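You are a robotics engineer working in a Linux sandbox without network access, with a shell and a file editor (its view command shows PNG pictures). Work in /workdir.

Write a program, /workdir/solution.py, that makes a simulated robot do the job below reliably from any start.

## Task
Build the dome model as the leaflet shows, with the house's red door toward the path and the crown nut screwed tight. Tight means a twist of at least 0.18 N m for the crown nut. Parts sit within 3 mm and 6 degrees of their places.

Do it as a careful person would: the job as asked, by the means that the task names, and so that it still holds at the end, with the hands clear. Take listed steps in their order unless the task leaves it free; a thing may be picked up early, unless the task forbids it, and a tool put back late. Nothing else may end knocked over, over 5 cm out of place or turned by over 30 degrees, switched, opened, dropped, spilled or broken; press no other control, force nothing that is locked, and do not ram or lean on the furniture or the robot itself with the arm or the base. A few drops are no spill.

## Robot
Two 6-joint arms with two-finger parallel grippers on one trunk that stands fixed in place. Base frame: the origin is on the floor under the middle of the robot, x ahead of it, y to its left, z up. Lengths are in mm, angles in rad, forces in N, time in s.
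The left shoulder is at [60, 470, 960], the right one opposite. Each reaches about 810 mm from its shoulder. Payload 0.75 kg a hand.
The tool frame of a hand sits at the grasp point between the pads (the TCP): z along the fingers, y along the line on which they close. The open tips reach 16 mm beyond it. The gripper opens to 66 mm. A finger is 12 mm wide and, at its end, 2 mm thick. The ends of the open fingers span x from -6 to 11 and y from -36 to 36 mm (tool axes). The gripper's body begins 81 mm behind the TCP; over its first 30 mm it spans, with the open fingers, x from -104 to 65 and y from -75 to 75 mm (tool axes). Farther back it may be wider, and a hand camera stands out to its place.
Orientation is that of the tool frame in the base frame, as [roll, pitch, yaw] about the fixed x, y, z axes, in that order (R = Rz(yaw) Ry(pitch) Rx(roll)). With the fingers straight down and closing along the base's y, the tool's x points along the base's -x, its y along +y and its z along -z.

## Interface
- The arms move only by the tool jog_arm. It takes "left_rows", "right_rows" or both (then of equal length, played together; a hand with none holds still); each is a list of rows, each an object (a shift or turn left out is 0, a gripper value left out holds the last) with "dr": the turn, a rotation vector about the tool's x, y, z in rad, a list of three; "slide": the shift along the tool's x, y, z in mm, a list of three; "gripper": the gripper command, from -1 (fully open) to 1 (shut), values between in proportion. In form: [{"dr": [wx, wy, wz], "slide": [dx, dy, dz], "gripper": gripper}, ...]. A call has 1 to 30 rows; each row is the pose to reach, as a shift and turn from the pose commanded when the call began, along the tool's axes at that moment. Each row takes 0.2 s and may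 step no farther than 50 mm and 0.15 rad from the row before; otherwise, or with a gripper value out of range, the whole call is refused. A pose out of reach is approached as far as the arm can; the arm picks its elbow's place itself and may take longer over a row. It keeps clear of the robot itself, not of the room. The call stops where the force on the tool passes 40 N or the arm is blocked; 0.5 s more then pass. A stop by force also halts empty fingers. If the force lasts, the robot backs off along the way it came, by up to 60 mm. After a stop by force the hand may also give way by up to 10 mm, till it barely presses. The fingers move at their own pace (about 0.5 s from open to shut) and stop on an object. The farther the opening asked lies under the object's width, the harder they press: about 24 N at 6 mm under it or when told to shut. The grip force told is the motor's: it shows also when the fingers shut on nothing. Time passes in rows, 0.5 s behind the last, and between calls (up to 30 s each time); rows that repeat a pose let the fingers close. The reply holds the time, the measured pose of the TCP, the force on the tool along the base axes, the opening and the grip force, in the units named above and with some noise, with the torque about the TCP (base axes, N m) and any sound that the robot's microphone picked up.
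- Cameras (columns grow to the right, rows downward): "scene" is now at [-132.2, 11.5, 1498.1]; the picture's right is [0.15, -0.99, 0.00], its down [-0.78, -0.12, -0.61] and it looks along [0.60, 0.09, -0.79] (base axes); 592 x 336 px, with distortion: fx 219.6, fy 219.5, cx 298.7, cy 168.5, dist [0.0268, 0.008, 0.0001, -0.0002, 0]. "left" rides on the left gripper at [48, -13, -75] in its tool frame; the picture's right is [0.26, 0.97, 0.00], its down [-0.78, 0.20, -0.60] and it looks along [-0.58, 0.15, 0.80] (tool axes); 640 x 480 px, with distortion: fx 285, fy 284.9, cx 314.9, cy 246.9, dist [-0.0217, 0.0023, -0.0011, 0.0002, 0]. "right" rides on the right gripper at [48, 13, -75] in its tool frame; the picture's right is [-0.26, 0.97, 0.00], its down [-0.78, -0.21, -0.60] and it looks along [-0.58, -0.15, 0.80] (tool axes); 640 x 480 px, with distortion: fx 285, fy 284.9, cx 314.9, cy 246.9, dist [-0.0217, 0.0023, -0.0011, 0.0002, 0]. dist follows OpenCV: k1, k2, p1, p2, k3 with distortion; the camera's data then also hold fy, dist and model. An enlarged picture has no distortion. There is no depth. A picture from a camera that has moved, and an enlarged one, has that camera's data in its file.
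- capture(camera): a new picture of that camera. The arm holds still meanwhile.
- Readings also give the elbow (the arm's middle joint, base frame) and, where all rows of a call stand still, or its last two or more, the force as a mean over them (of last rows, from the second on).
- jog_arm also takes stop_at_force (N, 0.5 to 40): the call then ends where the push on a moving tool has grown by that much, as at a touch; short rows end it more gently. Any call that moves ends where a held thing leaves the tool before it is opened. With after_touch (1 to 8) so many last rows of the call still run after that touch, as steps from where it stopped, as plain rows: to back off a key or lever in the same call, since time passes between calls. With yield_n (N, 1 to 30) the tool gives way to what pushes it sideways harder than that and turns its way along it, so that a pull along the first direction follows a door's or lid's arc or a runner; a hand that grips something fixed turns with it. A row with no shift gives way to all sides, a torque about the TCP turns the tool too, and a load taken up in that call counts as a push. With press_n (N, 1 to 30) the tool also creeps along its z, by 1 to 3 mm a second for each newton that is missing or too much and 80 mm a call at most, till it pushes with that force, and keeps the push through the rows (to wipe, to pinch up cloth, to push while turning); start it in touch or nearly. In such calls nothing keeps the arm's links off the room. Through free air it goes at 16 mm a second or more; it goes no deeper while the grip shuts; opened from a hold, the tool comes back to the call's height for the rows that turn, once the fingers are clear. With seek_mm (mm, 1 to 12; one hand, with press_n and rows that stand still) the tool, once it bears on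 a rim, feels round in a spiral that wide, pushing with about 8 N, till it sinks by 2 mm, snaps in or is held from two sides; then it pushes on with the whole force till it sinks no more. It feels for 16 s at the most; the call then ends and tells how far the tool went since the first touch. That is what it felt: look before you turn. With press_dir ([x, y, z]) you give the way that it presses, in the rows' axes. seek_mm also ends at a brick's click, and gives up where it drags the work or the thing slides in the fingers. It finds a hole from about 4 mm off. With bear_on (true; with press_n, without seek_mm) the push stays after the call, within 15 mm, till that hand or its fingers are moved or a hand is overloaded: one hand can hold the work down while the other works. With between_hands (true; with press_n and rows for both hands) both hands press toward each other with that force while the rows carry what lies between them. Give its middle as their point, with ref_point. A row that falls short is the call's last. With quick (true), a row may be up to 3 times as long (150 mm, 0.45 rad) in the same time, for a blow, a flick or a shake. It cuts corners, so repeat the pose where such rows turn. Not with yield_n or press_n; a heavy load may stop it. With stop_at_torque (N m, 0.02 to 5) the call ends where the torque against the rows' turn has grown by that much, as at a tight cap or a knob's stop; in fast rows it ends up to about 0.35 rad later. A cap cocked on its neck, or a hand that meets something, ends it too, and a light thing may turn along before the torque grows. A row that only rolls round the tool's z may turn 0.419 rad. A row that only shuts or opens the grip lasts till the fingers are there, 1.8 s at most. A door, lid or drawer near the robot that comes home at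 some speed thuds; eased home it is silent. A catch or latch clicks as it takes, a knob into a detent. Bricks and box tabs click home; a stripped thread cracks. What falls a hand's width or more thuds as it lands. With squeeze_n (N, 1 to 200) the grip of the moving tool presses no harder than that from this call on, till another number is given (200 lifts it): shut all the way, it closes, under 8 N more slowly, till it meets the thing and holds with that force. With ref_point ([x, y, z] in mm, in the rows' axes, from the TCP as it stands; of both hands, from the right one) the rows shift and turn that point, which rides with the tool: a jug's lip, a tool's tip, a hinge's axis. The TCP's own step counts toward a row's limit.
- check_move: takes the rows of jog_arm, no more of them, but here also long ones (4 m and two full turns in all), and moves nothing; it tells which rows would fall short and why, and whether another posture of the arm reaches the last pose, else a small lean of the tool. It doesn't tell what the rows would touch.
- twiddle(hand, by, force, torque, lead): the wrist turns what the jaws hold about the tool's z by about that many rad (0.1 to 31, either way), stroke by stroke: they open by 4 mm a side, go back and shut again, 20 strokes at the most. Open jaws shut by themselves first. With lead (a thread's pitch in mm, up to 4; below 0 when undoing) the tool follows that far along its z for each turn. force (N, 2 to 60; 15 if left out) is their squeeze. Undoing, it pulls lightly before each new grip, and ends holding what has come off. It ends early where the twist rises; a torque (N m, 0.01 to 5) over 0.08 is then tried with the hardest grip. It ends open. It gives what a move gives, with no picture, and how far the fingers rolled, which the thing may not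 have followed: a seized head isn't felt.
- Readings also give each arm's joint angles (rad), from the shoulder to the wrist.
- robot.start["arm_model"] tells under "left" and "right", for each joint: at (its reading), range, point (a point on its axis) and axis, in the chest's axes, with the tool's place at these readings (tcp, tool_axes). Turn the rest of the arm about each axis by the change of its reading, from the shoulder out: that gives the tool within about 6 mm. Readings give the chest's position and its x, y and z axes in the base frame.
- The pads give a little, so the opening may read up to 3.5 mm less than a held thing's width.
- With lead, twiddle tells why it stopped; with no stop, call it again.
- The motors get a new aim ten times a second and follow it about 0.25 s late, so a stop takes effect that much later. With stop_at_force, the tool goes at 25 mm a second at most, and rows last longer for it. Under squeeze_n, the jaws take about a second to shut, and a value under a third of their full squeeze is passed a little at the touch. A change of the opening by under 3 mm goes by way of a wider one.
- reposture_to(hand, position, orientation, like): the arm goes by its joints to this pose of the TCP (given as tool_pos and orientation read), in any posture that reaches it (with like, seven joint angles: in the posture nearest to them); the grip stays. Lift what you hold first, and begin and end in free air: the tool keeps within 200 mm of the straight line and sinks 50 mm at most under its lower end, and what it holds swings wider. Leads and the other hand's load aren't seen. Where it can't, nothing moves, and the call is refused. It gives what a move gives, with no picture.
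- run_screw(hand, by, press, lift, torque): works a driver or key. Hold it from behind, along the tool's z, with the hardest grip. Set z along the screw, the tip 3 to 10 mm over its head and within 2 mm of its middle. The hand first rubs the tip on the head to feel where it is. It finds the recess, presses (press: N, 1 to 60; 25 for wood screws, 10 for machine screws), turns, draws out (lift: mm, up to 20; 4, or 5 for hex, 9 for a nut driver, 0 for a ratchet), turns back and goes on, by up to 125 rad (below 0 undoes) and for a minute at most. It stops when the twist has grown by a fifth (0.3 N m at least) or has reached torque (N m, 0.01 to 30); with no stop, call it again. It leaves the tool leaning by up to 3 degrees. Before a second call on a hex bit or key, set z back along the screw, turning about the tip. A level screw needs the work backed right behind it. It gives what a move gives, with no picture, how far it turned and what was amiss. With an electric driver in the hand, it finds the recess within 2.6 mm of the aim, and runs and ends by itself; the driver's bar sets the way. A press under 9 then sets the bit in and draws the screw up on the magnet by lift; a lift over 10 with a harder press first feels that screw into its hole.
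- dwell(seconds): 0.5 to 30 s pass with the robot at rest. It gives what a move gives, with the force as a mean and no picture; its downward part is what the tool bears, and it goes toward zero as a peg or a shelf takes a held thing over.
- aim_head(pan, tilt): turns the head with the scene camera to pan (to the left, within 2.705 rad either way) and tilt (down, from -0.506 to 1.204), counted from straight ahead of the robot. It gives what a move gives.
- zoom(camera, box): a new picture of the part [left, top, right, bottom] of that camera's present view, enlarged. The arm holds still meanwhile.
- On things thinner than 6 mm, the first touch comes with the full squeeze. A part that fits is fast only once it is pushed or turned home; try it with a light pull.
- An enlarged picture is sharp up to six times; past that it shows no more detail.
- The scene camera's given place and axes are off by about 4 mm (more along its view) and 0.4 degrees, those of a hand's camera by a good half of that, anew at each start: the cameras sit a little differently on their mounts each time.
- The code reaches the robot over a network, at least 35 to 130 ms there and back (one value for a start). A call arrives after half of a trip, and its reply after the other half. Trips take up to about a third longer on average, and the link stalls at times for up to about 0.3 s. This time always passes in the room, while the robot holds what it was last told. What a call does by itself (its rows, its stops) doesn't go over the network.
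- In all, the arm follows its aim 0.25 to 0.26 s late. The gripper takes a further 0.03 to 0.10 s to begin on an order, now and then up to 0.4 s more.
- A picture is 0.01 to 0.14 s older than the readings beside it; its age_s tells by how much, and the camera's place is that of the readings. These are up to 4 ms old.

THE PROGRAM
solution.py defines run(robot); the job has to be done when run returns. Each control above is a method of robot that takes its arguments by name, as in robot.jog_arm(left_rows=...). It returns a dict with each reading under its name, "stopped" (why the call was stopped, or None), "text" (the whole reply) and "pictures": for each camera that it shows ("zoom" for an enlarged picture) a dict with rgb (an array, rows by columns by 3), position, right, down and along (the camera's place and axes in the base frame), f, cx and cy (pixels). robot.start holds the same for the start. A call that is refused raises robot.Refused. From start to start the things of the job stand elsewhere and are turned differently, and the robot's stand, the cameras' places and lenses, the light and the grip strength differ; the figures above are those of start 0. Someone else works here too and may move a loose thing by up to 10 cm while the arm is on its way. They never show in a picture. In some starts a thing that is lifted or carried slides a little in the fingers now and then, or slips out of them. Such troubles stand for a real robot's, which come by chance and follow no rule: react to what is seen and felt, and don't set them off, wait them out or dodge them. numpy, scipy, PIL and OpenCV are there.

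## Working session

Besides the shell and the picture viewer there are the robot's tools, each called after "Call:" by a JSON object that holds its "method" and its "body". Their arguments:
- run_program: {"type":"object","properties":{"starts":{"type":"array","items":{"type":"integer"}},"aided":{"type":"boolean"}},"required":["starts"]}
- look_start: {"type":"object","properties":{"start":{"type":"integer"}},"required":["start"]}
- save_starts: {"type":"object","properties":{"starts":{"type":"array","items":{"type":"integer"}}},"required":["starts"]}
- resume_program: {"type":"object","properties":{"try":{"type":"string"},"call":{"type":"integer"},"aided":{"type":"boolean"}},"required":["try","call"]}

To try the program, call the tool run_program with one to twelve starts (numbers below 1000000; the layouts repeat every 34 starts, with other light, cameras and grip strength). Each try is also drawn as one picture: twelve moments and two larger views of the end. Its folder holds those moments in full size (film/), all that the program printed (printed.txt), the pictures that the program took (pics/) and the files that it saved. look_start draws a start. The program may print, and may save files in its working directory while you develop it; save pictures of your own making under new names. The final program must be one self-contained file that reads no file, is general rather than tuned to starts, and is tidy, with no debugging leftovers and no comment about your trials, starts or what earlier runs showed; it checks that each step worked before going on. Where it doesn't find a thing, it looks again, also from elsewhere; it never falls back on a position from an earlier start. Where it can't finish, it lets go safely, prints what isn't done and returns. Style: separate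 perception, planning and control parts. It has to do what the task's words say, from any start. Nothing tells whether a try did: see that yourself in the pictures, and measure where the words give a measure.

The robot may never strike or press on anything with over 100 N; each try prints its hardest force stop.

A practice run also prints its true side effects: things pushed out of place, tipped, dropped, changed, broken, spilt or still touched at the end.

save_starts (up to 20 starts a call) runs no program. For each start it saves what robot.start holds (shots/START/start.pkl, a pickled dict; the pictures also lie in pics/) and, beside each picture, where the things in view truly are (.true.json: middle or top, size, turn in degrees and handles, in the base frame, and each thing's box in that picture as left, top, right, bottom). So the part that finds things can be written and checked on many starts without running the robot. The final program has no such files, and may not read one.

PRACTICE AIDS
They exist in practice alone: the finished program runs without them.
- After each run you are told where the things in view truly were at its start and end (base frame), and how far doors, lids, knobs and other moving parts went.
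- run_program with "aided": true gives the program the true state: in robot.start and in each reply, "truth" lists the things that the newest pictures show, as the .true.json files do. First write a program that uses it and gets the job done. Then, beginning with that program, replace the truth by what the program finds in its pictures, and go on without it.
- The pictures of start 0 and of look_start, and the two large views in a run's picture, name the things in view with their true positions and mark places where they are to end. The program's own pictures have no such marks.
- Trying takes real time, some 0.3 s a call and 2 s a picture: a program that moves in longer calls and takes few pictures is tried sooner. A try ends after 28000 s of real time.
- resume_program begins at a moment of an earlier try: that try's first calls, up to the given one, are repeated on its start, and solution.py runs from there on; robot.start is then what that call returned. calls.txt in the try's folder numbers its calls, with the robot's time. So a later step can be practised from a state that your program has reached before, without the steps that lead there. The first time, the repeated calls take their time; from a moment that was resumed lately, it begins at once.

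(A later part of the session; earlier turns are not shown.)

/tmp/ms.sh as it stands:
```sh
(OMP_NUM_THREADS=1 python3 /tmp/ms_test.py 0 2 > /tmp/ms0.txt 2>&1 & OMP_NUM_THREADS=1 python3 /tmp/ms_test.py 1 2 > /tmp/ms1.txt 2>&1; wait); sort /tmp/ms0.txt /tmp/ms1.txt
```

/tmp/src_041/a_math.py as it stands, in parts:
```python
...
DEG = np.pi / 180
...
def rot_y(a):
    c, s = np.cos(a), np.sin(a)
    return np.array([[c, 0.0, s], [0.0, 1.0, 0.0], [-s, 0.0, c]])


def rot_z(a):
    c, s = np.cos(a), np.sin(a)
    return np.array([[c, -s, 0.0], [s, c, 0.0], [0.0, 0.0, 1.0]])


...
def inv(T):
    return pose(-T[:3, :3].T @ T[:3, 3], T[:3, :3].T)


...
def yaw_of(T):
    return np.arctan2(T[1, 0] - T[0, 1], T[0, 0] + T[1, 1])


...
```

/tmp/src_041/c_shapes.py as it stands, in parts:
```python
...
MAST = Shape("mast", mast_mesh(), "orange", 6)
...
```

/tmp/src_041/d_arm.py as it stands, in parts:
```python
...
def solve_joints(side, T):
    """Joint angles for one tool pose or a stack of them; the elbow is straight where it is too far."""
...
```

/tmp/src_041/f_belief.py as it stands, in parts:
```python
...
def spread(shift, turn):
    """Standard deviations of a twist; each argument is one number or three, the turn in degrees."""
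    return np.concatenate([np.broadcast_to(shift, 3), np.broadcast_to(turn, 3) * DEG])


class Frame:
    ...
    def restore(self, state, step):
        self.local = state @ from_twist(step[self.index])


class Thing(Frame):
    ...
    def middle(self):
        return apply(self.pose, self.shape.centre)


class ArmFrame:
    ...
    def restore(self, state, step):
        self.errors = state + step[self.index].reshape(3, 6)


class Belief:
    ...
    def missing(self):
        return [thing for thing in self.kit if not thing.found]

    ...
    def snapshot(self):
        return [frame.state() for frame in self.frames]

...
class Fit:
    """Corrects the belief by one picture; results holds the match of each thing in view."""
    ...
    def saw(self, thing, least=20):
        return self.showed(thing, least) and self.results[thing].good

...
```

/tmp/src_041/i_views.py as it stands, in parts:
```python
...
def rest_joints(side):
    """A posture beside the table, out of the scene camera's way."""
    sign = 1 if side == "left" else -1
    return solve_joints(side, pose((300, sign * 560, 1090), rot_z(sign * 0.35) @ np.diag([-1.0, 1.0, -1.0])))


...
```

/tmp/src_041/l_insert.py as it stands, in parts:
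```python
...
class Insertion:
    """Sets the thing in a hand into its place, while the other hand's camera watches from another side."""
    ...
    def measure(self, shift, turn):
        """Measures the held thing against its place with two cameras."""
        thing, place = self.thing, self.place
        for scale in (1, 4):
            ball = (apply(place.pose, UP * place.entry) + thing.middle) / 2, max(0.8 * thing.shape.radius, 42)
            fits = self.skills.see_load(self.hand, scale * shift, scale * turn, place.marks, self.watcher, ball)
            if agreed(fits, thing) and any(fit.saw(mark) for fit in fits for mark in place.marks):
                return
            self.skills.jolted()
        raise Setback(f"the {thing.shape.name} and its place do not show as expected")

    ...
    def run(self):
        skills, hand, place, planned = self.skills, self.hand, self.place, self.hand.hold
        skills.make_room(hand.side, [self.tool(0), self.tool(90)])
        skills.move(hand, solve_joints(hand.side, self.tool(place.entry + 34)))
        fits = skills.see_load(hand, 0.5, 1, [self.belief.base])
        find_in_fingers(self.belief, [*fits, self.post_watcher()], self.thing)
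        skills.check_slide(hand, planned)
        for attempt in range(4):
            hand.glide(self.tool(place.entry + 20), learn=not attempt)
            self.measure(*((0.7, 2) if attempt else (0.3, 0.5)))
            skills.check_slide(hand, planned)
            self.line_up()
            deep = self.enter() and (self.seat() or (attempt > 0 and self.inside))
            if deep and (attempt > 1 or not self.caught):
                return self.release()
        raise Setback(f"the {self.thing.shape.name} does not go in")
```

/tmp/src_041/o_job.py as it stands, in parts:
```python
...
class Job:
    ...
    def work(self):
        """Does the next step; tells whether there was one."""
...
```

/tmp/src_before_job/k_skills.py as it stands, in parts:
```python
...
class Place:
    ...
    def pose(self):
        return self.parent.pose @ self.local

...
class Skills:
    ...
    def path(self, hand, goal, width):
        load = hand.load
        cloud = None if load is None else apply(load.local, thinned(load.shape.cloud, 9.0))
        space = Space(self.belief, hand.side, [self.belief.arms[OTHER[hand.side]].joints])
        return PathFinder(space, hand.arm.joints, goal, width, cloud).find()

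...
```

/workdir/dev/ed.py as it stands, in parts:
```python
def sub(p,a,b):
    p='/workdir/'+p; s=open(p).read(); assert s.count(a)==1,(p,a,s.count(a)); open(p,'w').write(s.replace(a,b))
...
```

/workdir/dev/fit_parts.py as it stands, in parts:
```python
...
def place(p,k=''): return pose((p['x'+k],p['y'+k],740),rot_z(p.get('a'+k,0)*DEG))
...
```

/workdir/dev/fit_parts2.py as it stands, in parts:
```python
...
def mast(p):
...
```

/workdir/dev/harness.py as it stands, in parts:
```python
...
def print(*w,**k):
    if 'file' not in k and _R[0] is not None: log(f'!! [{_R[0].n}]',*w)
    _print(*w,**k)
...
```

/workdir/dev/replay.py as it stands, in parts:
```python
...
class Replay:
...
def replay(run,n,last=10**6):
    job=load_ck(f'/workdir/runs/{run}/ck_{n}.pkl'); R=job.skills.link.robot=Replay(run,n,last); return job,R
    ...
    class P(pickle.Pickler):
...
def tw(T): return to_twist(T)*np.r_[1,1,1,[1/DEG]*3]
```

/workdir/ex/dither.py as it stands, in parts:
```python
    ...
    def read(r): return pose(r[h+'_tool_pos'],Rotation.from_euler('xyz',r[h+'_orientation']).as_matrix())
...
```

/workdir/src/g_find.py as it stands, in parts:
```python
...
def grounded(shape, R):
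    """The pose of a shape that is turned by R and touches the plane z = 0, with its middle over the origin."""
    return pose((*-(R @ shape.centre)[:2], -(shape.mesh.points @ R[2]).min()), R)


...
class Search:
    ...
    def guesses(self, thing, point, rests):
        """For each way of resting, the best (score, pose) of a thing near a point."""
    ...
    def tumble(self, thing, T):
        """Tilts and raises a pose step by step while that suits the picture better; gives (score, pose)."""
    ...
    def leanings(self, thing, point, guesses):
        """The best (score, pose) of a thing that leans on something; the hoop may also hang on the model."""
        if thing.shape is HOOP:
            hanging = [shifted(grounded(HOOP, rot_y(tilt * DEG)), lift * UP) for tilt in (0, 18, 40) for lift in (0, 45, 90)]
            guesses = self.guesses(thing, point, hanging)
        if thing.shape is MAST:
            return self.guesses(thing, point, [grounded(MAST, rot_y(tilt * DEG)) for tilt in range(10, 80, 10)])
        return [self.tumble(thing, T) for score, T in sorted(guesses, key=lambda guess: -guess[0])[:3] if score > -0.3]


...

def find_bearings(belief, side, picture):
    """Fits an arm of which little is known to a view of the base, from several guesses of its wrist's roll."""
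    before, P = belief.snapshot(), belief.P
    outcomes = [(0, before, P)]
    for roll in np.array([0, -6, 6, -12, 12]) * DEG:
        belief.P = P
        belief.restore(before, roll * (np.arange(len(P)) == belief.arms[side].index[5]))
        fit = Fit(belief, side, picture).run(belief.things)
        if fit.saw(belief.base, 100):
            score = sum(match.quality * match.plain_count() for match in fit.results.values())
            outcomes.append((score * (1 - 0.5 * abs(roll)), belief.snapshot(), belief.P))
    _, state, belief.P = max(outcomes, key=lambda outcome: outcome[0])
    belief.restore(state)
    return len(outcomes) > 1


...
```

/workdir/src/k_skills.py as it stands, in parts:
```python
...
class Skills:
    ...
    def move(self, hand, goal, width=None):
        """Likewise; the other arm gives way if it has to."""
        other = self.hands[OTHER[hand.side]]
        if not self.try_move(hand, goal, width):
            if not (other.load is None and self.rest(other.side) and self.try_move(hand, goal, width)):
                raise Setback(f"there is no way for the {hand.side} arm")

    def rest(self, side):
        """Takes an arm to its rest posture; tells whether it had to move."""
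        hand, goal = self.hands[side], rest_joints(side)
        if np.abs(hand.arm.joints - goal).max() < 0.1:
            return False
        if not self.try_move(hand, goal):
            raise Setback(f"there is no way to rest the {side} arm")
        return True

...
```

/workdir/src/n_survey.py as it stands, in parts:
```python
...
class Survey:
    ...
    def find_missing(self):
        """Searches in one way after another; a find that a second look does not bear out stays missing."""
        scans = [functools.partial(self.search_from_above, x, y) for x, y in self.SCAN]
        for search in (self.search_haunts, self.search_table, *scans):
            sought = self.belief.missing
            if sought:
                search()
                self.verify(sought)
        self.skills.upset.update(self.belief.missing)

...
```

```bash
cd /workdir; cat src/d_arm.py; grep -n "rest_joints" -A14 src/h_space.py | head -60; grep -n "rest_joints" src/*.py; cat /tmp/ms_test.py; cat dev/replay.py
```

```text
# =============================================================================
# Geometry: the arm
# =============================================================================

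SIDES = ("left", "right")
OTHER = {"left": "right", "right": "left"}
SHOULDER = {"left": np.array([60.0, 470.0, 960.0]), "right": np.array([60.0, -470.0, 960.0])}
CAMERA_AT = {"left": (47.7, -12.6, -75.05), "right": (47.7, 12.6, -75.05)}
UPPER_ARM, FOREARM, HAND = np.array([59.55, 0.0, 300.0]), 300.0, 199.7

# The joints are kept in this box: inside their ranges, clear of a straight elbow or wrist.
JOINT_LOW = np.array([-2.0, -1.6, 0.5, -2.9, 0.17, -2.95])
JOINT_HIGH = np.array([2.0, 1.17, 2.8, 2.9, 2.1, 2.95])


def arm_frames(side, q):
    """The axes of the joints, a point on each, and the pose of the tool."""
    shoulder = SHOULDER[side]
    turned = rot_z(q[0])
    upper = turned @ rot_y(q[1])
    fore = upper @ rot_y(q[2])
    rolled = fore @ rot_z(q[3])
    hand = rolled @ rot_y(q[4]) @ rot_z(q[5])
    elbow = shoulder + upper @ UPPER_ARM
    wrist = elbow + fore[:, 2] * FOREARM
    axes = np.array([UP, turned[:, 1], turned[:, 1], fore[:, 2], rolled[:, 1], hand[:, 2]])
    return axes, np.array([shoulder, shoulder, elbow, wrist, wrist, wrist]), pose(wrist + hand[:, 2] * HAND, hand)


def tool_pose(side, q):
    return arm_frames(side, q)[2]


def link_poses(side, q):
    """Poses of the upper arm and the forearm, with z along them."""
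    axes, points, _ = arm_frames(side, q)
    return [pose(a, np.c_[np.cross(axes[1], unit(b - a)), axes[1], unit(b - a)])
            for a, b in ((points[1], points[2]), (points[2], points[3]))]


def solve_joints(side, T):
    """Joint angles for one tool pose or a stack of them; the elbow is straight where it is too far."""
    R = T[..., :3, :3]
    x, y, z = np.moveaxis(T[..., :3, 3] - R[..., 2] * HAND - SHOULDER[side], -1, 0)
    length, slant = norm(UPPER_ARM), np.arctan2(UPPER_ARM[0], UPPER_ARM[2])
    bend = np.arccos(np.clip((x * x + y * y + z * z - length ** 2 - FOREARM ** 2) / (2 * length * FOREARM), -1, 1))
    turn = np.arctan2(y, x)
    rise = np.arctan2(np.hypot(x, y), z) - np.arctan2(FOREARM * np.sin(bend), length + FOREARM * np.cos(bend))
    c, s, cp, sp = np.cos(turn), np.sin(turn), np.cos(rise + bend), np.sin(rise + bend)
    fore = np.stack([c * cp, s * cp, -sp, -s, c, 0 * c, c * sp, s * sp, cp], -1).reshape(R.shape)
    M = fore @ R
    return np.stack([turn, rise - slant, bend + slant, np.arctan2(M[..., 1, 2], M[..., 0, 2]),
                     np.arccos(np.clip(M[..., 2, 2], -1, 1)), np.arctan2(M[..., 2, 1], -M[..., 2, 0])], -1)


def joint_room(q):
    """How far the joints are from the nearest side of their box; below zero if outside."""
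    return np.minimum(q - JOINT_LOW, JOINT_HIGH - q).min(-1)


def arm_jacobian(side, q):
    """Twist of the tool, in its own frame, for each joint."""
    axes, points, T = arm_frames(side, q)
    return np.c_[np.cross(axes, T[:3, 3] - points) @ T[:3, :3], axes @ T[:3, :3]].T


def levers(side, q, point):
    """Torque at each joint, in N m, for each newton with which the hand pushes at a point."""
    axes, pivots, _ = arm_frames(side, q)
    return np.cross(axes, point - pivots) / 1000


def arm_load(side, q):
    """Torque of the arm's weight about each joint, in N m."""
    axes, points, T = arm_frames(side, q)
    masses = ((0.8, 0.35 * points[1] + 0.65 * points[2], 2), (0.7, (points[2] + points[3]) / 2, 3),
              (0.75, apply(T, (-15, 0, -105)), 6))
    load = np.zeros(6)
    for mass, centre, joints in masses:
        lever = centre - points[:joints]
        load[:joints] += 9.81e-3 * mass * (axes[:joints, 1] * lever[:, 0] - axes[:joints, 0] * lever[:, 1])
    return load
src/i_views.py:5:def rest_joints(side):
src/k_skills.py:39:        hand, goal = self.hands[side], rest_joints(side)
src/o_job.py:27:            hand.play(eased([hand.arm.joints, hand.arm.joints - 0.1 * np.eye(6)[1], rest_joints(side)]))
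import sys; sys.path.insert(0,'/workdir/dev')
from replay import *
TR={'20':((450,264,810),34),'28':((407,178,803),39),'31':((358,188,803),39),'33':((358,188,803),39)}
fs=[f for f in sorted(glob.glob('/tmp/ms/*.pkl')) if not any(k in f for k in('_142','_143','_144','_187','_188','_189','_217','_218','_219','_220'))]
V=len(sys.argv)>3
for f in fs[int(sys.argv[1])::int(sys.argv[2])]:
    B,name,spot,hints,gain,run,n=load_ck(f); pic=picture_of(run,n,gain); th=B.all_of(MAST)[0]; t0=time.time()
    hints=[]
    S=Search(B,name,pic); g=S.guesses(th,spot,rest_poses(MAST)); le=S.leanings(th,spot,g); t1=time.time()
    r=admit(B,name,pic,th,g,le); c,t=TR[run[-2:]]
    fit=Fit(B,name,pic).run([th]) if r else None
    print(os.path.basename(f),name,r,*(((th.middle-c).round(),'tilt %.0f (%d)'%(np.arccos(th.pose[2,2])/DEG,t),'hex %.0f'%(wrap(np.arctan2(th.pose[2,1],th.pose[2,0]),60*DEG)/DEG),'q %.2f %.2f'%(fit.results[th].quality,fit.results[th].overall)) if r else()),'| lean',[('%.2f/%.0f'%(s,np.arccos(T[2,2])/DEG)) for s,T in le],'%.0f+%.0fs'%(t1-t0,time.time()-t1),flush=True)
"""Replay(run, n): recorded replies as a robot; moments(run, ck, hooks) replays with the code that made the run."""
import sys, json, glob, pickle, os, time, copy
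SRC=os.environ.get('SRC','/workdir/src')
exec(open('/workdir/dev/lib2.py').read().replace("'/workdir/src/*.py'","SRC+'/*.py'"))
class Done(Exception): pass
class Replay:
    class Refused(Exception): pass
    def __init__(s,run,n,last=10**6): s.n,s.last=n,last; s.C={c[0]:c for c in calls_of(run)}; s.P=pics_of(run)
    def __getattr__(s,name):
        def f(**a):
            s.n+=1
            if s.n>s.last or s.n not in s.C or s.C[s.n][1]!=name: raise Done(s.n)
            r=dict(s.C[s.n][3])
            if s.n in s.P: r['pictures']={'zoom' if name=='zoom' else a['camera']:load_data(s.P[s.n])}
            return r
        return f
def replay(run,n,last=10**6):
    job=load_ck(f'/workdir/runs/{run}/ck_{n}.pkl'); R=job.skills.link.robot=Replay(run,n,last); return job,R
def dump(obj,path):
    ids={}
    for k,v in list(globals().items()):
        if isinstance(v,Shape): ids[id(v)]=('g',k); ids[id(v.mesh)]=('m',k)
        elif isinstance(v,type) and v.__module__==Shape.__module__: ids[id(v)]=('g',k)
    class P(pickle.Pickler):
        def persistent_id(s,o): return ('r',) if isinstance(o,Replay) else ids.get(id(o))
    with open(path,'wb') as f: P(f).dump(obj)
def picture_of(run,n,gain,cache={}):
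    if run not in cache: cache[run]=pics_of(run)
    p=Picture(load_data(cache[run][n])); p.gain=gain; return p
def tw(T): return to_twist(T)*np.r_[1,1,1,[1/DEG]*3]
```

```bash
cd /workdir; cat src/i_views.py; grep -n "def table_gap\|def load_gap\|TABLE" src/*.py | head; sed -n 1,110p src/h_space.py; grep -n "mast" runs/042_start133/log.txt | grep -v "look" | head -60
```

```text
# =============================================================================
# Planning: where to look from
# =============================================================================

def rest_joints(side):
    """A posture beside the table, out of the scene camera's way."""
    sign = 1 if side == "left" else -1
    return solve_joints(side, pose((300, sign * 560, 1090), rot_z(sign * 0.35) @ np.diag([-1.0, 1.0, -1.0])))


def unhidden(space, eyes, targets):
    """For each eye, the share of the targets that nothing hides."""
    rays = eyes[:, None] - targets
    steps = np.concatenate([np.arange(9, 60, 4), np.arange(60, 300, 9)])[:, None]
    points = targets[:, None] + unit(rays)[:, :, None] * np.minimum(steps, np.linalg.norm(rays, axis=2)[..., None, None])
    gaps = space.tree.query(points, distance_upper_bound=14)[0]
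    return (gaps > np.clip(steps[:, 0] / 7, 2.6, 13)).all(2).mean(1)


def viewpoints(belief, space, sight, targets, preference, elevations=(20, 33, 46, 60), distances=(180, 240, 320)):
    """Postures from which a hand's camera sees some points, the best first.

    The arm keeps clear of space, the view of sight. preference gives the cost of each direction toward the camera.
    """
    middle, side = targets.mean(0), space.side
    choices = itertools.product(np.arange(0, 360, 15) * DEG, np.array(elevations) * DEG, distances)
    turns, rises, distances = np.array(list(choices)).T
    outward = np.c_[np.cos(turns) * np.cos(rises), np.sin(turns) * np.cos(rises), np.sin(rises)]
    eyes = middle + outward * distances[:, None]
    right = unit(np.cross(UP, outward))
    cameras = np.tile(np.eye(4), (len(eyes), 1, 1))
    cameras[:, :3] = np.stack([right, np.cross(-outward, right), -outward, eyes], -1)
    aims = np.array([pose(R=rot_z(roll) @ rot(X_AXIS * -0.25)) for roll in np.arange(0, 360, 45) * DEG])
    tools = cameras[:, None] @ aims @ inv(belief.cameras[side].local)
    costs = posture_cost(side, [tools])
    reached = np.isfinite(costs).any(1)
    shares = np.zeros(len(eyes))
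    shares[reached] = unhidden(sight, eyes[reached], targets)
    costs += (distances / 350 + preference(outward) + np.where(shares > 0, 2.5 * (1 - shares), np.inf))[:, None]
    joints = solve_joints(side, tools)
    costs += 0.06 * np.abs(joints - belief.arms[side].joints).sum(-1)
    for i in np.argsort(costs, axis=None)[:min(np.isfinite(costs).sum(), 400)]:
        q = joints.reshape(-1, 6)[i]
        if space.arm_gap(q, OPEN, most=42) > 40:
            yield q
src/h_space.py:100:    def load_gaps(self, points, most):
src/h_space.py:121:    def load_gap(self, points, most=MOST):
# =============================================================================
# Planning: free space and paths
# =============================================================================

class Solids:
    """Convex solids, each given by its corners."""

    def __init__(self, corner_sets):
        hulls = [np.unique(ConvexHull(corners).equations.round(5), axis=0) for corners in corner_sets]
        self.planes, self.firsts = np.concatenate(hulls), np.cumsum([0] + [len(h) for h in hulls[:-1]])
        self.corners = np.concatenate(corner_sets)
        self.middle, self.half = (self.corners.max(0) + self.corners.min(0)) / 2, np.ptp(self.corners, axis=0) / 2

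    def gap(self, points, most):
        """Distance to the nearest of the points, up to most; below zero if one is inside."""
        near = np.abs(points - self.middle) < self.half + most
        points = points[near[:, 0] & near[:, 1] & near[:, 2]]
        if not len(points):
            return most
        heights = self.planes[:, :3] @ points.T + self.planes[:, 3:]
        return min(most, np.maximum.reduceat(heights, self.firsts).min())


def box_corners(low, high):
    return np.array(list(itertools.product(*zip(low, high))), float)


FINGER_SOLIDS = Solids([FINGERS[1].points[:24], FINGERS[1].points[20:]])
BODY_SOLIDS = {side: Solids([box_corners(*box) for box in HAND_BOXES + (camera_box(side),)]) for side in SIDES}
FINGER_CLOUD = surface_points(FINGERS[1], 7.0)
BODY_CLOUD = {side: surface_points(boxes_mesh(HAND_BOXES + (camera_box(side),)), 14.0) for side in SIDES}
LINK_CLOUD = surface_points(LINK_MESH, 22.0)
BODY_MARGIN, LINK_RADIUS = 4.0, 50.0
DECK_FRONT, DECK_TOP = 177.0, 835.0
DECK_EDGE = np.array([(DECK_FRONT, y, DECK_TOP) for y in range(-600, 600, 4)])


def hand_gap(side, points, width, most):
    """Clearance of a hand to points in its tool's frame."""
    folded = points.copy()
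    folded[:, 1] = np.abs(folded[:, 1]) - width / 2
    return min(FINGER_SOLIDS.gap(folded, most), BODY_SOLIDS[side].gap(points, most + BODY_MARGIN) - BODY_MARGIN)


def both_fingers(points, width):
    points = points + (0, width / 2, 0)
    return np.concatenate([points, points * (1, -1, 1)])


def hand_cloud(side, width):
    return np.concatenate([both_fingers(FINGER_CLOUD, width), BODY_CLOUD[side]])


def arm_cloud(side, q, width):
    clouds = [apply(T, LINK_CLOUD) for T in link_poses(side, q)]
    return np.concatenate(clouds + [apply(tool_pose(side, q), hand_cloud(side, width))])


def segment_gaps(points, a, b):
    """Distances of points to a straight line between a and b."""
    share = np.clip((points - a) @ (b - a) / ((b - a) @ (b - a)), 0, 1)
    return np.linalg.norm(points - a - share[:, None] * (b - a), axis=1)


class Space:
    """All that one arm has to keep clear of. The other arm counts at each of the postures given for it."""

    MOST = 60.0

    def __init__(self, belief, side, postures=(), skip=()):
        self.side, other = side, belief.arms[OTHER[side]]
        self.middle, self.table = belief.table.pose[:2, 3], belief.table.pose[2, 3]
        things = [thing for thing in belief.things if thing not in skip and thing.parent not in belief.arms.values()]
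        clouds = [apply(thing.pose, thing.shape.cloud) for thing in things]
        for q in postures:
            clouds.append(arm_cloud(other.side, q, other.width))
            T = tool_pose(other.side, q)
            clouds += [apply(T @ thing.local, thing.shape.cloud) for thing in belief.held(other) if thing not in skip]
        points = np.concatenate(clouds + [DECK_EDGE, belief.cameras["scene"].pose[None, :3, 3]])
        self.points = points[points[:, 2] > self.table + 1]
        self.sparse = thinned(self.points, 20.0)
        self.tree = cKDTree(self.points)

    def heights(self, points):
        """Clearances above what has no shape here: the table, the robot's deck, its shoulders and the things
        behind the model."""
        x, y, z = points.T
        floors = [np.full(len(x), self.table),
                  np.minimum(DECK_TOP, z - x + DECK_FRONT),
                  np.minimum(1010, 1010 + 4 * (100 - np.hypot(x - 60, np.abs(y) - 470))),
                  np.minimum(self.table + 280, self.table + 4 * (x - self.middle[0] - 215))]
        return (z - floors).min(1)

    def hand_gaps(self, T, width, most):
        corners = [apply(T, both_fingers(FINGER_SOLIDS.corners, width)),
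                   apply(T, BODY_SOLIDS[self.side].corners) - BODY_MARGIN * UP]
        local = (self.points - T[:3, 3]) @ T[:3, :3]
        return np.append(self.heights(np.concatenate(corners)), hand_gap(self.side, local, width, most))

    def load_gaps(self, points, most):
        return np.append(self.heights(points), min(most, self.tree.query(points, distance_upper_bound=most + 4)[0].min() - 4))

    def arm_gaps(self, q, width, load, most):
        """Clearances of each part of an arm to each kind of obstacle; load is a cloud of points in its tool's frame.

        The wrist also keeps ahead of the first joint's axis, over which the arm cannot be steered.
        """
        _, points, T = arm_frames(self.side, q)
        shoulder, elbow, wrist = points[1:4]
        links = np.append(self.heights(points[2:4]), segment_gaps(self.sparse, elbow, wrist).min())
8:   [18] admit scene mast False [-0.21] []
9:   [19] admit scene mast False [-0.15] []
10:   [20] admit scene mast False [-0.05] []
24:   [34] admit scene mast False [0.37] []
25:   [35] admit scene mast False [0.32] []
39:   [55] admit scene mast False [-0.17] []
40:   [56] admit scene mast False [-0.23] []
42:   [58] admit scene mast False [0.36] []
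43:   [59] admit scene mast False [-0.27] []
46:   [63] admit right mast False [0.] []
47:   [64] admit right mast False [0.] []
48:   [65] admit right mast False [-0.19] []
51:   [70] admit left mast False [0.14] []
54:   [75] admit right mast False [0.] []
55:   [76] admit right mast False [-0.13] []
57:   [79] admit left mast False [0.] []
58:   [80] admit left mast False [0.] []
59:   [81] admit left mast False [0.03] []
61:   [84] admit right mast False [0.04] []
63:   [87] admit left mast False [0.17] []
64:   [88] admit left mast False [0.11] []
65:   [89] admit left mast False [0.12] []
101:   [133] admit scene mast True [-0.17  0.44  0.47  0.46  0.06  0.08 -0.2 ] [0.54 0.54 0.53] [351.7  191.9  801.56] [-0.58  0.72  0.39] 52
103:   [136] admit left mast True [ 0.    0.42  0.43  0.42 -0.01 -0.02  0.    0.43] [0.44 0.34 0.43] [370.66 180.22 770.24] [0.26 0.94 0.22] 89
165:   [206] admit scene mast True [-0.18  0.44  0.47  0.46  0.09  0.08 -0.2 ] [0.55 0.54 0.53] [353.28 193.27 798.21] [0.3  0.87 0.39] 110
167:   [209] admit left mast True [ 0.    0.22  0.25  0.25  0.23  0.25 -0.12  0.25] [ 0.25 -0.01  0.28] [395.81 173.57 816.99] [ 0.34  0.34 -0.88] 66
193:== checkpoint 239 mast
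200:   [249] admit scene mast True [-0.18  0.45  0.47  0.46  0.08  0.08 -0.2 ] [0.54 0.54 0.53] [351.5  192.49 800.79] [-0.51  0.77  0.39] 57
202:   [252] admit left mast True [ 0.    0.4   0.42  0.4  -0.04 -0.05  0.    0.42] [0.42 0.34 0.42] [370.43 180.69 771.48] [0.27 0.93 0.25] 89
203:[252] step mast pick 1.87 left [ 0.  0. 55.] 13.8 2.0s
207:!! [258] Setback: the left hand lost sight of the mast
212:== checkpoint 264 mast
215:[266] step mast pick 0.66 left [ 0.  0. 85.] 13.8 1.7s
218:!! [273] Setback: the left fingers did not close on the mast as planned
223:== checkpoint 279 mast
226:[281] step mast pick 0.70 left [ 0.  0. 55.] 13.8 5.2s
231:   [290] SLID mast [-2.28 -1.29 10.49  0.96 11.05  1.53] left:0.41>0.66
233:[290] step mast set in 0.92 0.0s
242:== checkpoint 298 mast
243:[298] step mast set in 1.72 0.1s
275:!! [332] Setback: the mast does not go in
282:   [343] admit scene mast False [1.] []
283:   [344] admit scene mast False [1.] []
285:   [346] admit scene mast False [-0.19 -0.07 -0.06  0.03 -0.06 -0.05 -0.26] [0.04 0.   0.  ]
286:   [347] admit scene mast False [-0.28 -0.41 -0.4  -0.4  -0.49 -0.49 -0.56] [0.]
288:   [349] admit scene mast False [0.35 0.54 0.51 0.54 0.6  0.61 0.34] [0.65 0.65 0.73]
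289:   [350] admit scene mast False [-0.27 -0.4  -0.4  -0.4  -0.49 -0.5  -0.56] [0.]
291:   [353] admit right mast False [ 0.    0.12  0.12  0.12  0.04  0.   -0.16] [0.13 0.13 0.12]
292:   [354] admit right mast False [0. 0. 0. 0. 0. 0. 0.] [0. 0. 0.]
294:   [357] admit left mast False [0.12 0.5  0.5  0.5  0.35 0.39 0.33] [0.5  0.5  0.49]
295:   [358] admit left mast False [0.   0.11 0.11 0.1  0.   0.   0.  ] [0.11 0.13 0.13]
297:   [361] admit right mast False [0.03 0.02 0.02 0.01 0.01 0.01 0.01] [0.03 0.01 0.04]
298:   [362] admit right mast False [0.   0.18 0.17 0.18 0.   0.   0.  ] [0.23 0.22 0.22]
299:   [363] admit right mast False [0.   0.17 0.16 0.16 0.   0.   0.  ] [0.23 0.23 0.22]
300:   [364] admit right mast False [0. 0. 0. 0. 0. 0. 0.] [0. 0. 0.]
302:   [367] admit right mast False [0.   0.02 0.04 0.01 0.   0.   0.01] [0.06 0.06 0.07]
303:   [368] admit right mast False [0.   0.03 0.01 0.01 0.   0.   0.  ] [0.04 0.04 0.01]
304:   [369] admit right mast False [0. 0. 0. 0. 0. 0. 0.] [0. 0. 0.]
306:   [372] admit left mast False [0.   0.03 0.03 0.03 0.06 0.06 0.  ] [0.01 0.09 0.05]
308:   [376] admit right mast False [0.07 0.16 0.15 0.15 0.04 0.08 0.07] [0.23 0.23 0.24]
```

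```bash
cd /workdir; grep -n -i "mast" -B1 -A12 src/c_shapes.py | sed -n 1,90p; sed -n 226,281p runs/042_start133/log.txt
```

```text
61-
62:def mast_mesh():
63:    """The mast; the wedges between the slots of its hub stand over the corners of its foot."""
64-    def wedge(gap, z):
65-        half = 30 * DEG - np.arcsin(gap / 27)
66-        return np.array([[2 * gap, 0, z]] + [27 * heading(a) + z * UP for a in np.linspace(-half, half, 4)])
67-    mesh = Mesh().loft([hexagon(16, 0), hexagon(16, 28.5)], "orange", True, True)
68-    mesh.lathe([(7, 28.5), (7, 118)], "wood", 20)
69-    mesh.lathe([(27, 118), (27, 122.5)], "orange", 36, bottom=True, top=True)
70-    mesh.lathe([(9.5, 122.5), (9.5, 136.4)], "orange", 20, top=True)
71-    mesh.lathe([(3, 136.4), (3, 149.5), (2, 151)], "steel", 12, top=True)
72-    for k in range(6):
73-        T = pose(R=rot_z(k * 60 * DEG))
74-        mesh.loft([apply(T, wedge(*at)) for at in ((3.4, 122.5), (3.4, 132.3), (5.05, 136.4))], "orange", top=True)
75-    return mesh.done()
--
78-def rib_point(radius, angle):
79:    """A point in the plane of a rib, whose origin is under its foot and whose x points away from the mast."""
80-    return np.array([radius * np.cos(angle) - RIB_RADIUS, 0.0, RIB_CENTRE + radius * np.sin(angle)])
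81-
82-
83-def rib_mesh():
84-    knob, ledge = 24.3 * DEG, 34.2 * DEG
85-    cuts = [(np.array([-x, 0, z]), np.array([x, 0, z])) for x, z in ((5.5, 0), (7, 1.5))]
86-    cuts += [(rib_point(RIB_INNER, a), rib_point(RIB_OUTER, a)) for a in np.linspace(0, knob, 6)]
87-    cuts.append((rib_point(RIB_INNER, (knob + ledge) / 2), np.array([-3.0, 0, rib_point(RIB_OUTER, ledge)[2]])))
88-    cuts += [(rib_point(RIB_INNER, a), np.minimum(rib_point(RIB_OUTER, b), 138))
89-             for a, b in np.linspace((ledge, ledge), np.arccos([10.8 / RIB_INNER, 10.8 / RIB_OUTER]), 11)]
90-    half = np.array([0, 3.0, 0])
91-    return Mesh().loft([[o - half, o + half, i + half, i - half] for i, o in cuts], "wood", True, True).done()
--
117-TREE = Shape("tree", tree_mesh(), "leaf", 0)
118:MAST = Shape("mast", mast_mesh(), "orange", 6)
119-RIB = Shape("rib", rib_mesh(), "wood", 1)
120-HOOP = Shape("hoop", hoop_mesh(), "pink", 0)
121-NUT = Shape("nut", nut_mesh(), "brass", 0)
122:KIT = [BASE, RACK, HOOP, TREE, TREE, MAST, HOUSE, ROOF, NUT] + 6 * [RIB]
123-
124-
125-def finger_mesh(sign):
126-    """One finger in the tool's frame, with its inner tip at y = 0."""
127-    cuts = ((-78, -15, 22, 8, 26), (-60, -15, 22, 8, 26), (-59, -27, 27, 8, 25.7), (-50, -26.4, 29, 7.2, 25.7),
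128-            (-39, -22.3, 22, 6, 25.7), (-33.8, -20.3, 18.4, 5.5, 23.4), (15.6, -1.85, 8.75, 0.23, 1.08))
129-    rings = [np.array([[x1, y0, z], [x1, y1, z], [x0, y1, z], [x0, y0, z]], float) for z, x0, x1, y0, y1 in cuts]
130-    rings = [ring[::sign] * (1, sign, 1) for ring in rings]
131-    return Mesh().loft(rings, ["robot"] * 5 + ["finger"], True, True).done()
132-
133-
134-FINGERS = {sign: finger_mesh(sign) for sign in (1, -1)}
[281] step mast pick 0.70 left [ 0.  0. 55.] 13.8 5.2s
   [283] look left: rack:0.73/219 base:0.74/84 mast:0.57/79 rib:0.53/60 rib:0.04/46 rib:0.69/46 rib:0.12/33 rib:0.55/20 rib:0.79/17
   [286] look left: mast:0.47/152
   [288] grip 12.2 13.8 26.3 [ 0.13  1.24 -0.2  -0.25 -0.01  0.11]
   [290] look left: mast:0.41/141
   [290] SLID mast [-2.28 -1.29 10.49  0.96 11.05  1.53] left:0.41>0.66
   in hand [-2.28 -1.29 10.49  0.96 11.05  1.53] w 12.2
[290] step mast set in 0.92 0.0s
!! [290] Setback: there is no way for the left arm
== checkpoint 290 recover
   [293] look scene: base:0.72/307 rack:0.71/258 rib:0.10/45 rib:0.84/42 rib:0.20/37 rib:0.85/36 house:0.33/35 rib:0.87/35 rib:0.85/34 roof:0.57/32 hoop:0.82/19 tree:0.83/14
   [294] look scene: base:0.75/291 hoop:0.85/148 nut:0.82/27 house:0.30/26 roof:0.68/25 rack:0.78/22
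   [296] look right: base:0.73/295 hoop:0.86/129 rack:0.73/117 house:0.51/39 roof:0.76/36 tree:0.71/25 tree:0.71/21 rib:0.06/15
   [297] look right: base:0.74/297 house:0.73/62 roof:0.83/51 tree:0.74/40 tree:0.78/35
   [298] look scene: base:0.77/286 roof:0.73/43 house:0.54/30 tree:0.86/21 tree:0.86/19
   inspect house 0.12 roof 0.10 right tree 0.15 left tree 0.14
== checkpoint 298 mast
[298] step mast set in 1.72 0.1s
   [301] look left: mast:0.50/134 base:0.86/70
   in hand [-0.18  0.17 -0.38  0.18  1.54 -0.11] w 12.2
   [303] look right: base:0.72/291 hoop:0.85/141 mast:0.79/81 house:0.52/38 rack:0.82/36 roof:0.65/30 tree:0.74/25 tree:0.76/22
   [305] look left: mast:0.52/136 base:0.84/77
   [306] look right: base:0.82/273 mast:0.68/136
   in hand [-0.04 -0.1  -0.36  0.12  0.28 -0.02] w 12.2
   [306] measure [-1.41 -0.86 45.23  0.05  0.06 -0.18] stray 1.7 
   [308] line_up [-0.03  0.06 27.83 -0.01 -0.08  0.05] stray 0.1 
   [310] rock [-0.35  1.6  21.67  0.28  0.47 -0.21] stray 1.7 
   [310] enter [-0.35  1.6  21.67  0.28  0.47 -0.21] stray 1.7 False
   [312] look left: mast:0.49/133 base:0.86/73
   [313] look right: base:0.83/273 mast:0.69/135
   in hand [-0.42  0.06  0.1   0.83 -1.02 -0.69] w 11.9
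   [313] measure [ 1.38  0.3  43.68 -1.11  0.2  -0.48] stray 1.5 
   [315] line_up [-0.19 -0.53 27.42 -0.04 -0.02 -0.05] stray 0.6 
   [317] rock [ 1.03 -1.7  21.21 -0.05  0.12  0.05] stray 2.0 
   [317] enter [ 1.03 -1.7  21.21 -0.05  0.12  0.05] stray 2.0 False
   [319] look left: mast:0.45/134 base:0.84/88
   [320] look right: base:0.82/274 mast:0.74/131
   in hand [-0.5   0.09 -0.02 -0.38  1.83  0.86] w 11.9
   [320] measure [-1.08  1.67 41.79  2.22  0.98  0.17] stray 2.0 
   [322] line_up [-0.   -0.54 27.88  0.01 -0.16 -0.26] stray 0.6 
   [324] rock [-1.77  1.11 22.27  0.15  0.5   0.04] stray 2.1 
   [324] enter [-1.77  1.11 22.27  0.15  0.5   0.04] stray 2.1 False
   [326] look left: mast:0.48/138 base:0.85/81
   [327] look right: base:0.81/266 mast:0.72/132
   in hand [-0.32  0.38  0.55  1.64 -1.66  0.98] w 11.9
   [327] measure [ 1.68 -0.16 41.3  -0.61 -1.21 -1.46] stray 1.8 
   [330] line_up [-0.16  0.33 27.98  0.15  0.09  0.12] stray 0.4 
   [332] rock [ 1.37 -2.66 21.12 -0.27 -0.14 -0.15] stray 3.0 
   [332] enter [ 1.37 -2.66 21.12 -0.27 -0.14 -0.15] stray 3.0 False
!! [332] Setback: the mast does not go in
== checkpoint 332 recover
   [336] ! stopped in row 6 (left hand): the held thing left the tool; the commanded pose is now the measured one heard: thud
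!! [336] Setback: the left arm stopped: stopped in row 6 (left hand): the held thing left the tool; the commanded pose is now the measured one
== checkpoint 336 recover
   [341] look scene: base:0.75/306 rack:0.72/259 rib:0.11/44 rib:0.84/42 rib:0.20/37 rib:0.85/36 rib:0.84/35 rib:0.85/34 house:0.37/28 roof:0.62/28 hoop:0.83/19 tree:0.84/14 tree:0.85/13
   [342] look scene: base:0.74/301 hoop:0.85/148 nut:0.83/28 roof:0.62/25 house:0.36/24 rack:0.78/21 tree:0.82/12
```

```bash
cd /workdir; time bash /tmp/ms.sh | cut -c1-120
```

```text
040_start20_145.pkl scene True [ 5. -4. -1.] tilt 33 (34) hex 10 q 0.79 0.61 | lean ['0.21/10', '0.43/20', '0.60/30', '0
040_start20_148.pkl left True [ 4. -4. -0.] tilt 34 (34) hex 10 q 0.81 0.62 | lean ['0.10/10', '0.25/20', '0.57/30', '0.
040_start20_190.pkl scene True [ 5. -4. -1.] tilt 33 (34) hex 10 q 0.80 0.60 | lean ['0.21/10', '0.43/20', '0.61/30', '0
040_start20_193.pkl left True [ 4. -5.  0.] tilt 33 (34) hex 17 q 0.78 0.69 | lean ['-0.09/10', '0.17/20', '0.52/30', '0
040_start28_125.pkl scene True [-4.  5.  0.] tilt 38 (39) hex -6 q 0.69 0.59 | lean ['0.24/10', '0.42/20', '0.58/30', '0
040_start28_128.pkl left True [-4.  5.  0.] tilt 39 (39) hex -16 q 0.85 0.68 | lean ['0.00/10', '0.00/20', '0.14/30', '0
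040_start31_169.pkl scene True [-7.  5. -1.] tilt 39 (39) hex 20 q 0.84 0.69 | lean ['0.05/10', '0.28/20', '0.43/30', '0
040_start31_173.pkl left True [-7.  5. -1.] tilt 39 (39) hex 20 q 0.80 0.67 | lean ['0.00/10', '0.00/20', '0.14/30', '0.
040_start31_211.pkl scene True [-6.  4. -2.] tilt 39 (39) hex 20 q 0.83 0.68 | lean ['0.05/10', '0.27/20', '0.43/30', '0
040_start31_214.pkl left True [-6.  4. -1.] tilt 39 (39) hex 20 q 0.79 0.64 | lean ['0.00/10', '0.00/20', '0.33/30', '0.
040_start31_223.pkl left True [-6.  4. -1.] tilt 38 (39) hex 20 q 0.83 0.72 | lean ['0.19/10', '0.36/20', '0.52/30', '0.
040_start31_226.pkl left True [-7.  4. -1.] tilt 39 (39) hex 20 q 0.79 0.72 | lean ['-0.10/10', '0.07/20', '0.27/30', '0
042_start133_133.pkl scene True [-6.  4. -2.] tilt 39 (39) hex 19 q 0.84 0.70 | lean ['0.11/10', '0.31/20', '0.48/30', '
042_start133_136.pkl left True [-6.  3. -0.] tilt 39 (39) hex 20 q 0.82 0.70 | lean ['0.00/10', '-0.01/20', '0.26/30', '
042_start133_206.pkl scene True [-6.  5. -2.] tilt 39 (39) hex 20 q 0.85 0.69 | lean ['0.11/10', '0.31/20', '0.48/30', '
042_start133_209.pkl left True [-6.  4. -1.] tilt 39 (39) hex 20 q 0.81 0.62 | lean ['-0.03/10', '-0.01/20', '0.20/30', 
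042_start133_249.pkl scene True [-6.  5. -2.] tilt 39 (39) hex 20 q 0.85 0.69 | lean ['0.11/10', '0.30/20', '0.48/30', '
042_start133_252.pkl left True [-6.  4. -1.] tilt 39 (39) hex 20 q 0.82 0.67 | lean ['0.00/10', '-0.02/20', '0.26/30', '
real	1m22.895s
user	2m26.120s
sys	0m1.439s
```

```bash
cd /workdir; cat > /tmp/e1.py <<'EOF'
import sys; sys.path.insert(0,'/workdir/dev')
from ed import *
sub('/workdir/src/i_views.py','''def rest_joints(side):
    """A posture beside the table, out of the scene camera's way."""
    sign = 1 if side == "left" else -1
    return solve_joints(side, pose((300, sign * 560, 1090), rot_z(sign * 0.35) @ np.diag([-1.0, 1.0, -1.0])))
''','''def rest_joints(side, middle=None):
    """A posture out of the scene camera's way: beside the table, or over it if its middle is given."""
    sign = 1 if side == "left" else -1
    x, y = (300, sign * 560) if middle is None else (max(middle[0] - 120, 300), middle[1] + sign * 420)
    return solve_joints(side, pose((x, y, 1090), rot_z(sign * 0.35) @ np.diag([-1.0, 1.0, -1.0])))
''')
sub('/workdir/src/k_skills.py','''        """Takes an arm to its rest posture; tells whether it had to move."""
        hand, goal = self.hands[side], rest_joints(side)
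''','''        """Takes an arm to its rest posture, a load staying over the table; tells whether it had to move."""
        hand = self.hands[side]
        goal = rest_joints(side, None if hand.load is None else self.belief.table.pose[:3, 3])
''')
sub('/workdir/src/n_survey.py','''        scans = [functools.partial(self.search_from_above, x, y) for x, y in self.SCAN]
''','''        self.skills.upset.update(thing for thing in self.belief.missing if thing.shape is MAST)
        scans = [functools.partial(self.search_from_above, x, y) for x, y in self.SCAN]
''')
sub('/workdir/src/n_survey.py','''        """Searches in one way after another; a find that a second look does not bear out stays missing."""
''','''        """Searches in one way after another; a find that a second look does not bear out stays missing.

        The top-heavy mast may have toppled without having been touched.
        """
''')
sub('/workdir/src/g_find.py','''        if thing.shape is MAST:
            return self.guesses(thing, point, [grounded(MAST, rot_y(tilt * DEG)) for tilt in range(10, 80, 10)])
        return [self.tumble(thing, T) for score, T in sorted(guesses, key=lambda guess: -guess[0])[:3] if score > -0.3]
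''','''        best = [T for score, T in sorted(guesses, key=lambda guess: -guess[0]) if score > -0.3]
        if thing.shape is MAST:
            slanting = [grounded(MAST, rot_y(tilt * DEG)) for tilt in range(10, 80, 10)]
            return self.guesses(thing, point, slanting) + [self.tumble(thing, T) for T in best[:1]]
        return [self.tumble(thing, T) for T in best[:3]]
''')
sub('/workdir/src/g_find.py','''def find_bearings(''','''def find_flats(belief, fits, mast):
    """Tries whether a held mast has turned about its round shaft, which only its foot and its slots tell."""
    def merit():
        again = [Fit(belief, fit.name, fit.picture).run([mast]) for fit in fits]
        return sum(fit.results[mast].overall for fit in again if fit.saw(mast, 14))

    trials = [(0.03 * (turn == 0), mast.pose @ pose(R=rot_z(turn * DEG)), spread(1, (1, 1, 3)), pose(mast.middle))
              for turn in range(-20, 40, 10)]
    try_poses(belief, mast, mast.parent, trials, merit)


def find_bearings(''')
sub('/workdir/src/l_insert.py','''        """Measures the held thing against its place with two cameras."""
''','''        """Measures the held thing against its place with two cameras; gives the fits."""
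''')
sub('/workdir/src/l_insert.py','''for mark in place.marks):
                return
''','''for mark in place.marks):
                return fits
''')
sub('/workdir/src/l_insert.py','''            self.measure(*((0.7, 2) if attempt else (0.3, 0.5)))
''','''            fits = self.measure(*((0.7, 2) if attempt else (0.3, 0.5)))
            if attempt and self.thing.shape is MAST:
                find_flats(self.belief, fits, self.thing)
''')
EOF
python3 /tmp/e1.py
cat > /tmp/ff.py <<'EOF'
import sys; sys.path.insert(0,'/workdir/dev')
from replay import *
import re
old=Insertion.measure
def measure(s,*a):
    fits=old(s,*a)
    if s.thing.shape is MAST and s.height>30:
        B=s.belief; st,P,L=B.snapshot(),B.P.copy(),s.thing.local
        sc=[]
        global try_poses
        tp=try_poses
        def tp2(belief,thing,parent,trials,merit,least=-np.inf):
            def m():
                v=merit(); sc.append((round(yaw_of(inv(L)@thing.local)/DEG),round(v,2))); return v
            return tp(belief,thing,parent,trials,m,least)
        try_poses=tp2
        find_flats(B,fits,s.thing); try_poses=tp
        print(run,s.skills.link.robot.n,tw(inv(L)@s.thing.local).round(1),sc,flush=True)
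        B.restore(st); B.P=P
    return fits
Insertion.measure=measure
for run in sys.argv[1:]:
    log=open(f'/workdir/runs/{run}/log.txt').read(); n0=int(re.findall(r'== checkpoint (\d+) mast',log)[-1])
    job,R=replay(run,n0)
    try: job.work()
    except (Done,Setback) as e: print(run,'end',repr(e))
EOF
cd dev; (OMP_NUM_THREADS=1 timeout 500 python3 /tmp/ff.py 042_start133 042_start32 042_start33 042_start123 042_start132 042_start125 > /tmp/f0.txt 2>&1 & OMP_NUM_THREADS=1 timeout 500 python3 /tmp/ff.py 042_start126 042_start131 042_start104 042_start107 042_start109 042_start112 > /tmp/f1.txt 2>&1; wait); cat /tmp/f0.txt /tmp/f1.txt
```

```text
042_start133 end Setback('a part for the mast was not found')
Traceback (most recent call last):
  File "/tmp/ff.py", line 25, in <module>
    try: job.work()
         ~~~~~~~~^^
  File "/workdir/src/o_job.py", line 127, in work
    self.fill(place)
    ~~~~~~~~~^^^^^^^
  File "/workdir/src/o_job.py", line 82, in fill
    Insertion(skills, hand, place, step.at).run()
    ~~~~~~~~~~~~~~~~~~~~~~~~~~~~~~~~~~~~~~~~~~~^^
  File "/workdir/src/l_insert.py", line 120, in run
    self.measure(*((0.7, 2) if attempt else (0.3, 0.5)))
    ~~~~~~~~~~~~^^^^^^^^^^^^^^^^^^^^^^^^^^^^^^^^^^^^^^^^
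  File "/tmp/ff.py", line 17, in measure
    find_flats(B,fits,s.thing); try_poses=tp
    ^^^^^^^^^^
NameError: name 'find_flats' is not defined
Traceback (most recent call last):
  File "/tmp/ff.py", line 25, in <module>
    try: job.work()
         ~~~~~~~~^^
  File "/workdir/src/o_job.py", line 127, in work
    self.fill(place)
    ~~~~~~~~~^^^^^^^
  File "/workdir/src/o_job.py", line 82, in fill
    Insertion(skills, hand, place, step.at).run()
    ~~~~~~~~~~~~~~~~~~~~~~~~~~~~~~~~~~~~~~~~~~~^^
  File "/workdir/src/l_insert.py", line 120, in run
    self.measure(*((0.7, 2) if attempt else (0.3, 0.5)))
    ~~~~~~~~~~~~^^^^^^^^^^^^^^^^^^^^^^^^^^^^^^^^^^^^^^^^
  File "/tmp/ff.py", line 17, in measure
    find_flats(B,fits,s.thing); try_poses=tp
    ^^^^^^^^^^
NameError: name 'find_flats' is not defined
Traceback (most recent call last):
  File "/tmp/e1.py", line 3, in <module>
    sub('/workdir/src/i_views.py','''def rest_joints(side):
    ~~~^^^^^^^^^^^^^^^^^^^^^^^^^^^^^^^^^^^^^^^^^^^^^^^^^^^^
        """A posture beside the table, out of the scene camera's way."""
        ^^^^^^^^^^^^^^^^^^^^^^^^^^^^^^^^^^^^^^^^^^^^^^^^^^^^^^^^^^^^^^^^
    ...<6 lines>...
        return solve_joints(side, pose((x, y, 1090), rot_z(sign * 0.35) @ np.diag([-1.0, 1.0, -1.0])))
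        ^^^^^^^^^^^^^^^^^^^^^^^^^^^^^^^^^^^^^^^^^^^^^^^^^^^^^^^^^^^^^^^^^^^^^^^^^^^^^^^^^^^^^^^^^^^^^^
    ''')
    ^^^^
  File "/workdir/dev/ed.py", line 2, in sub
    p='/workdir/'+p; s=open(p).read(); assert s.count(a)==1,(p,a,s.count(a)); open(p,'w').write(s.replace(a,b))
                       ~~~~^^^
FileNotFoundError: [Errno 2] No such file or directory: '/workdir//workdir/src/i_views.py'
```

```bash
cd /workdir; sed -i "s#sub('/workdir/src/#sub('src/#" /tmp/e1.py; python3 /tmp/e1.py; sed -i "s#n0=int(re.findall(r'== checkpoint (\\\\d+) mast',log)\[-1\])#n0=298 if run.endswith('133') else int(re.findall(r'== checkpoint (\\\\d+) mast',log)[-1])#" /tmp/ff.py; grep n0= /tmp/ff.py
cd dev; (OMP_NUM_THREADS=1 timeout 500 python3 /tmp/ff.py 042_start133 042_start32 042_start33 042_start123 042_start132 042_start125 > /tmp/f0.txt 2>&1 & OMP_NUM_THREADS=1 timeout 500 python3 /tmp/ff.py 042_start126 042_start131 042_start104 042_start107 042_start109 042_start112 > /tmp/f1.txt 2>&1; wait); cat /tmp/f0.txt /tmp/f1.txt
```

```text
    log=open(f'/workdir/runs/{run}/log.txt').read(); n0=298 if run.endswith('133') else int(re.findall(r'== checkpoint (\d+) mast',log)[-1])
042_start133 306 [  0.1   0.2   0.1   0.2  -0.1 -19. ] []
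042_start133 313 [  0.2   0.1   0.1   0.1  -0.  -19. ] []
042_start133 end Setback('the mast slid in the fingers')
042_start32 191 [ 0.   0.1  0.   0.1 -0.1  0.2] []
042_start33 289 [-0.   0.2 -0.   0.  -0.   2.7] []
042_start123 206 [ 0.   0.   0.  -0.  -0.1 -0.8] []
042_start132 244 [ 0.  -0.1 -0.  -0.1 -0.  -0.1] []
042_start125 236 [ 0.  -0.   0.1  0.   0.  -0.9] []
042_start126 232 [-0.   0.  -0.1 -0.   0.   0.8] []
042_start131 227 [-0.1 -0.   0.2  0.1  0.1 -1.3] []
042_start104 211 [-0.1  0.   0.1  0.   0.   0.5] []
042_start107 215 [ 0.   0.  -0.   0.  -0.  -0.2] []
042_start109 234 [-0. -0. -0.  0. -0. -0.] []
042_start112 201 [-0.1  0.1 -0.1  0.   0.1  1.3] []
```

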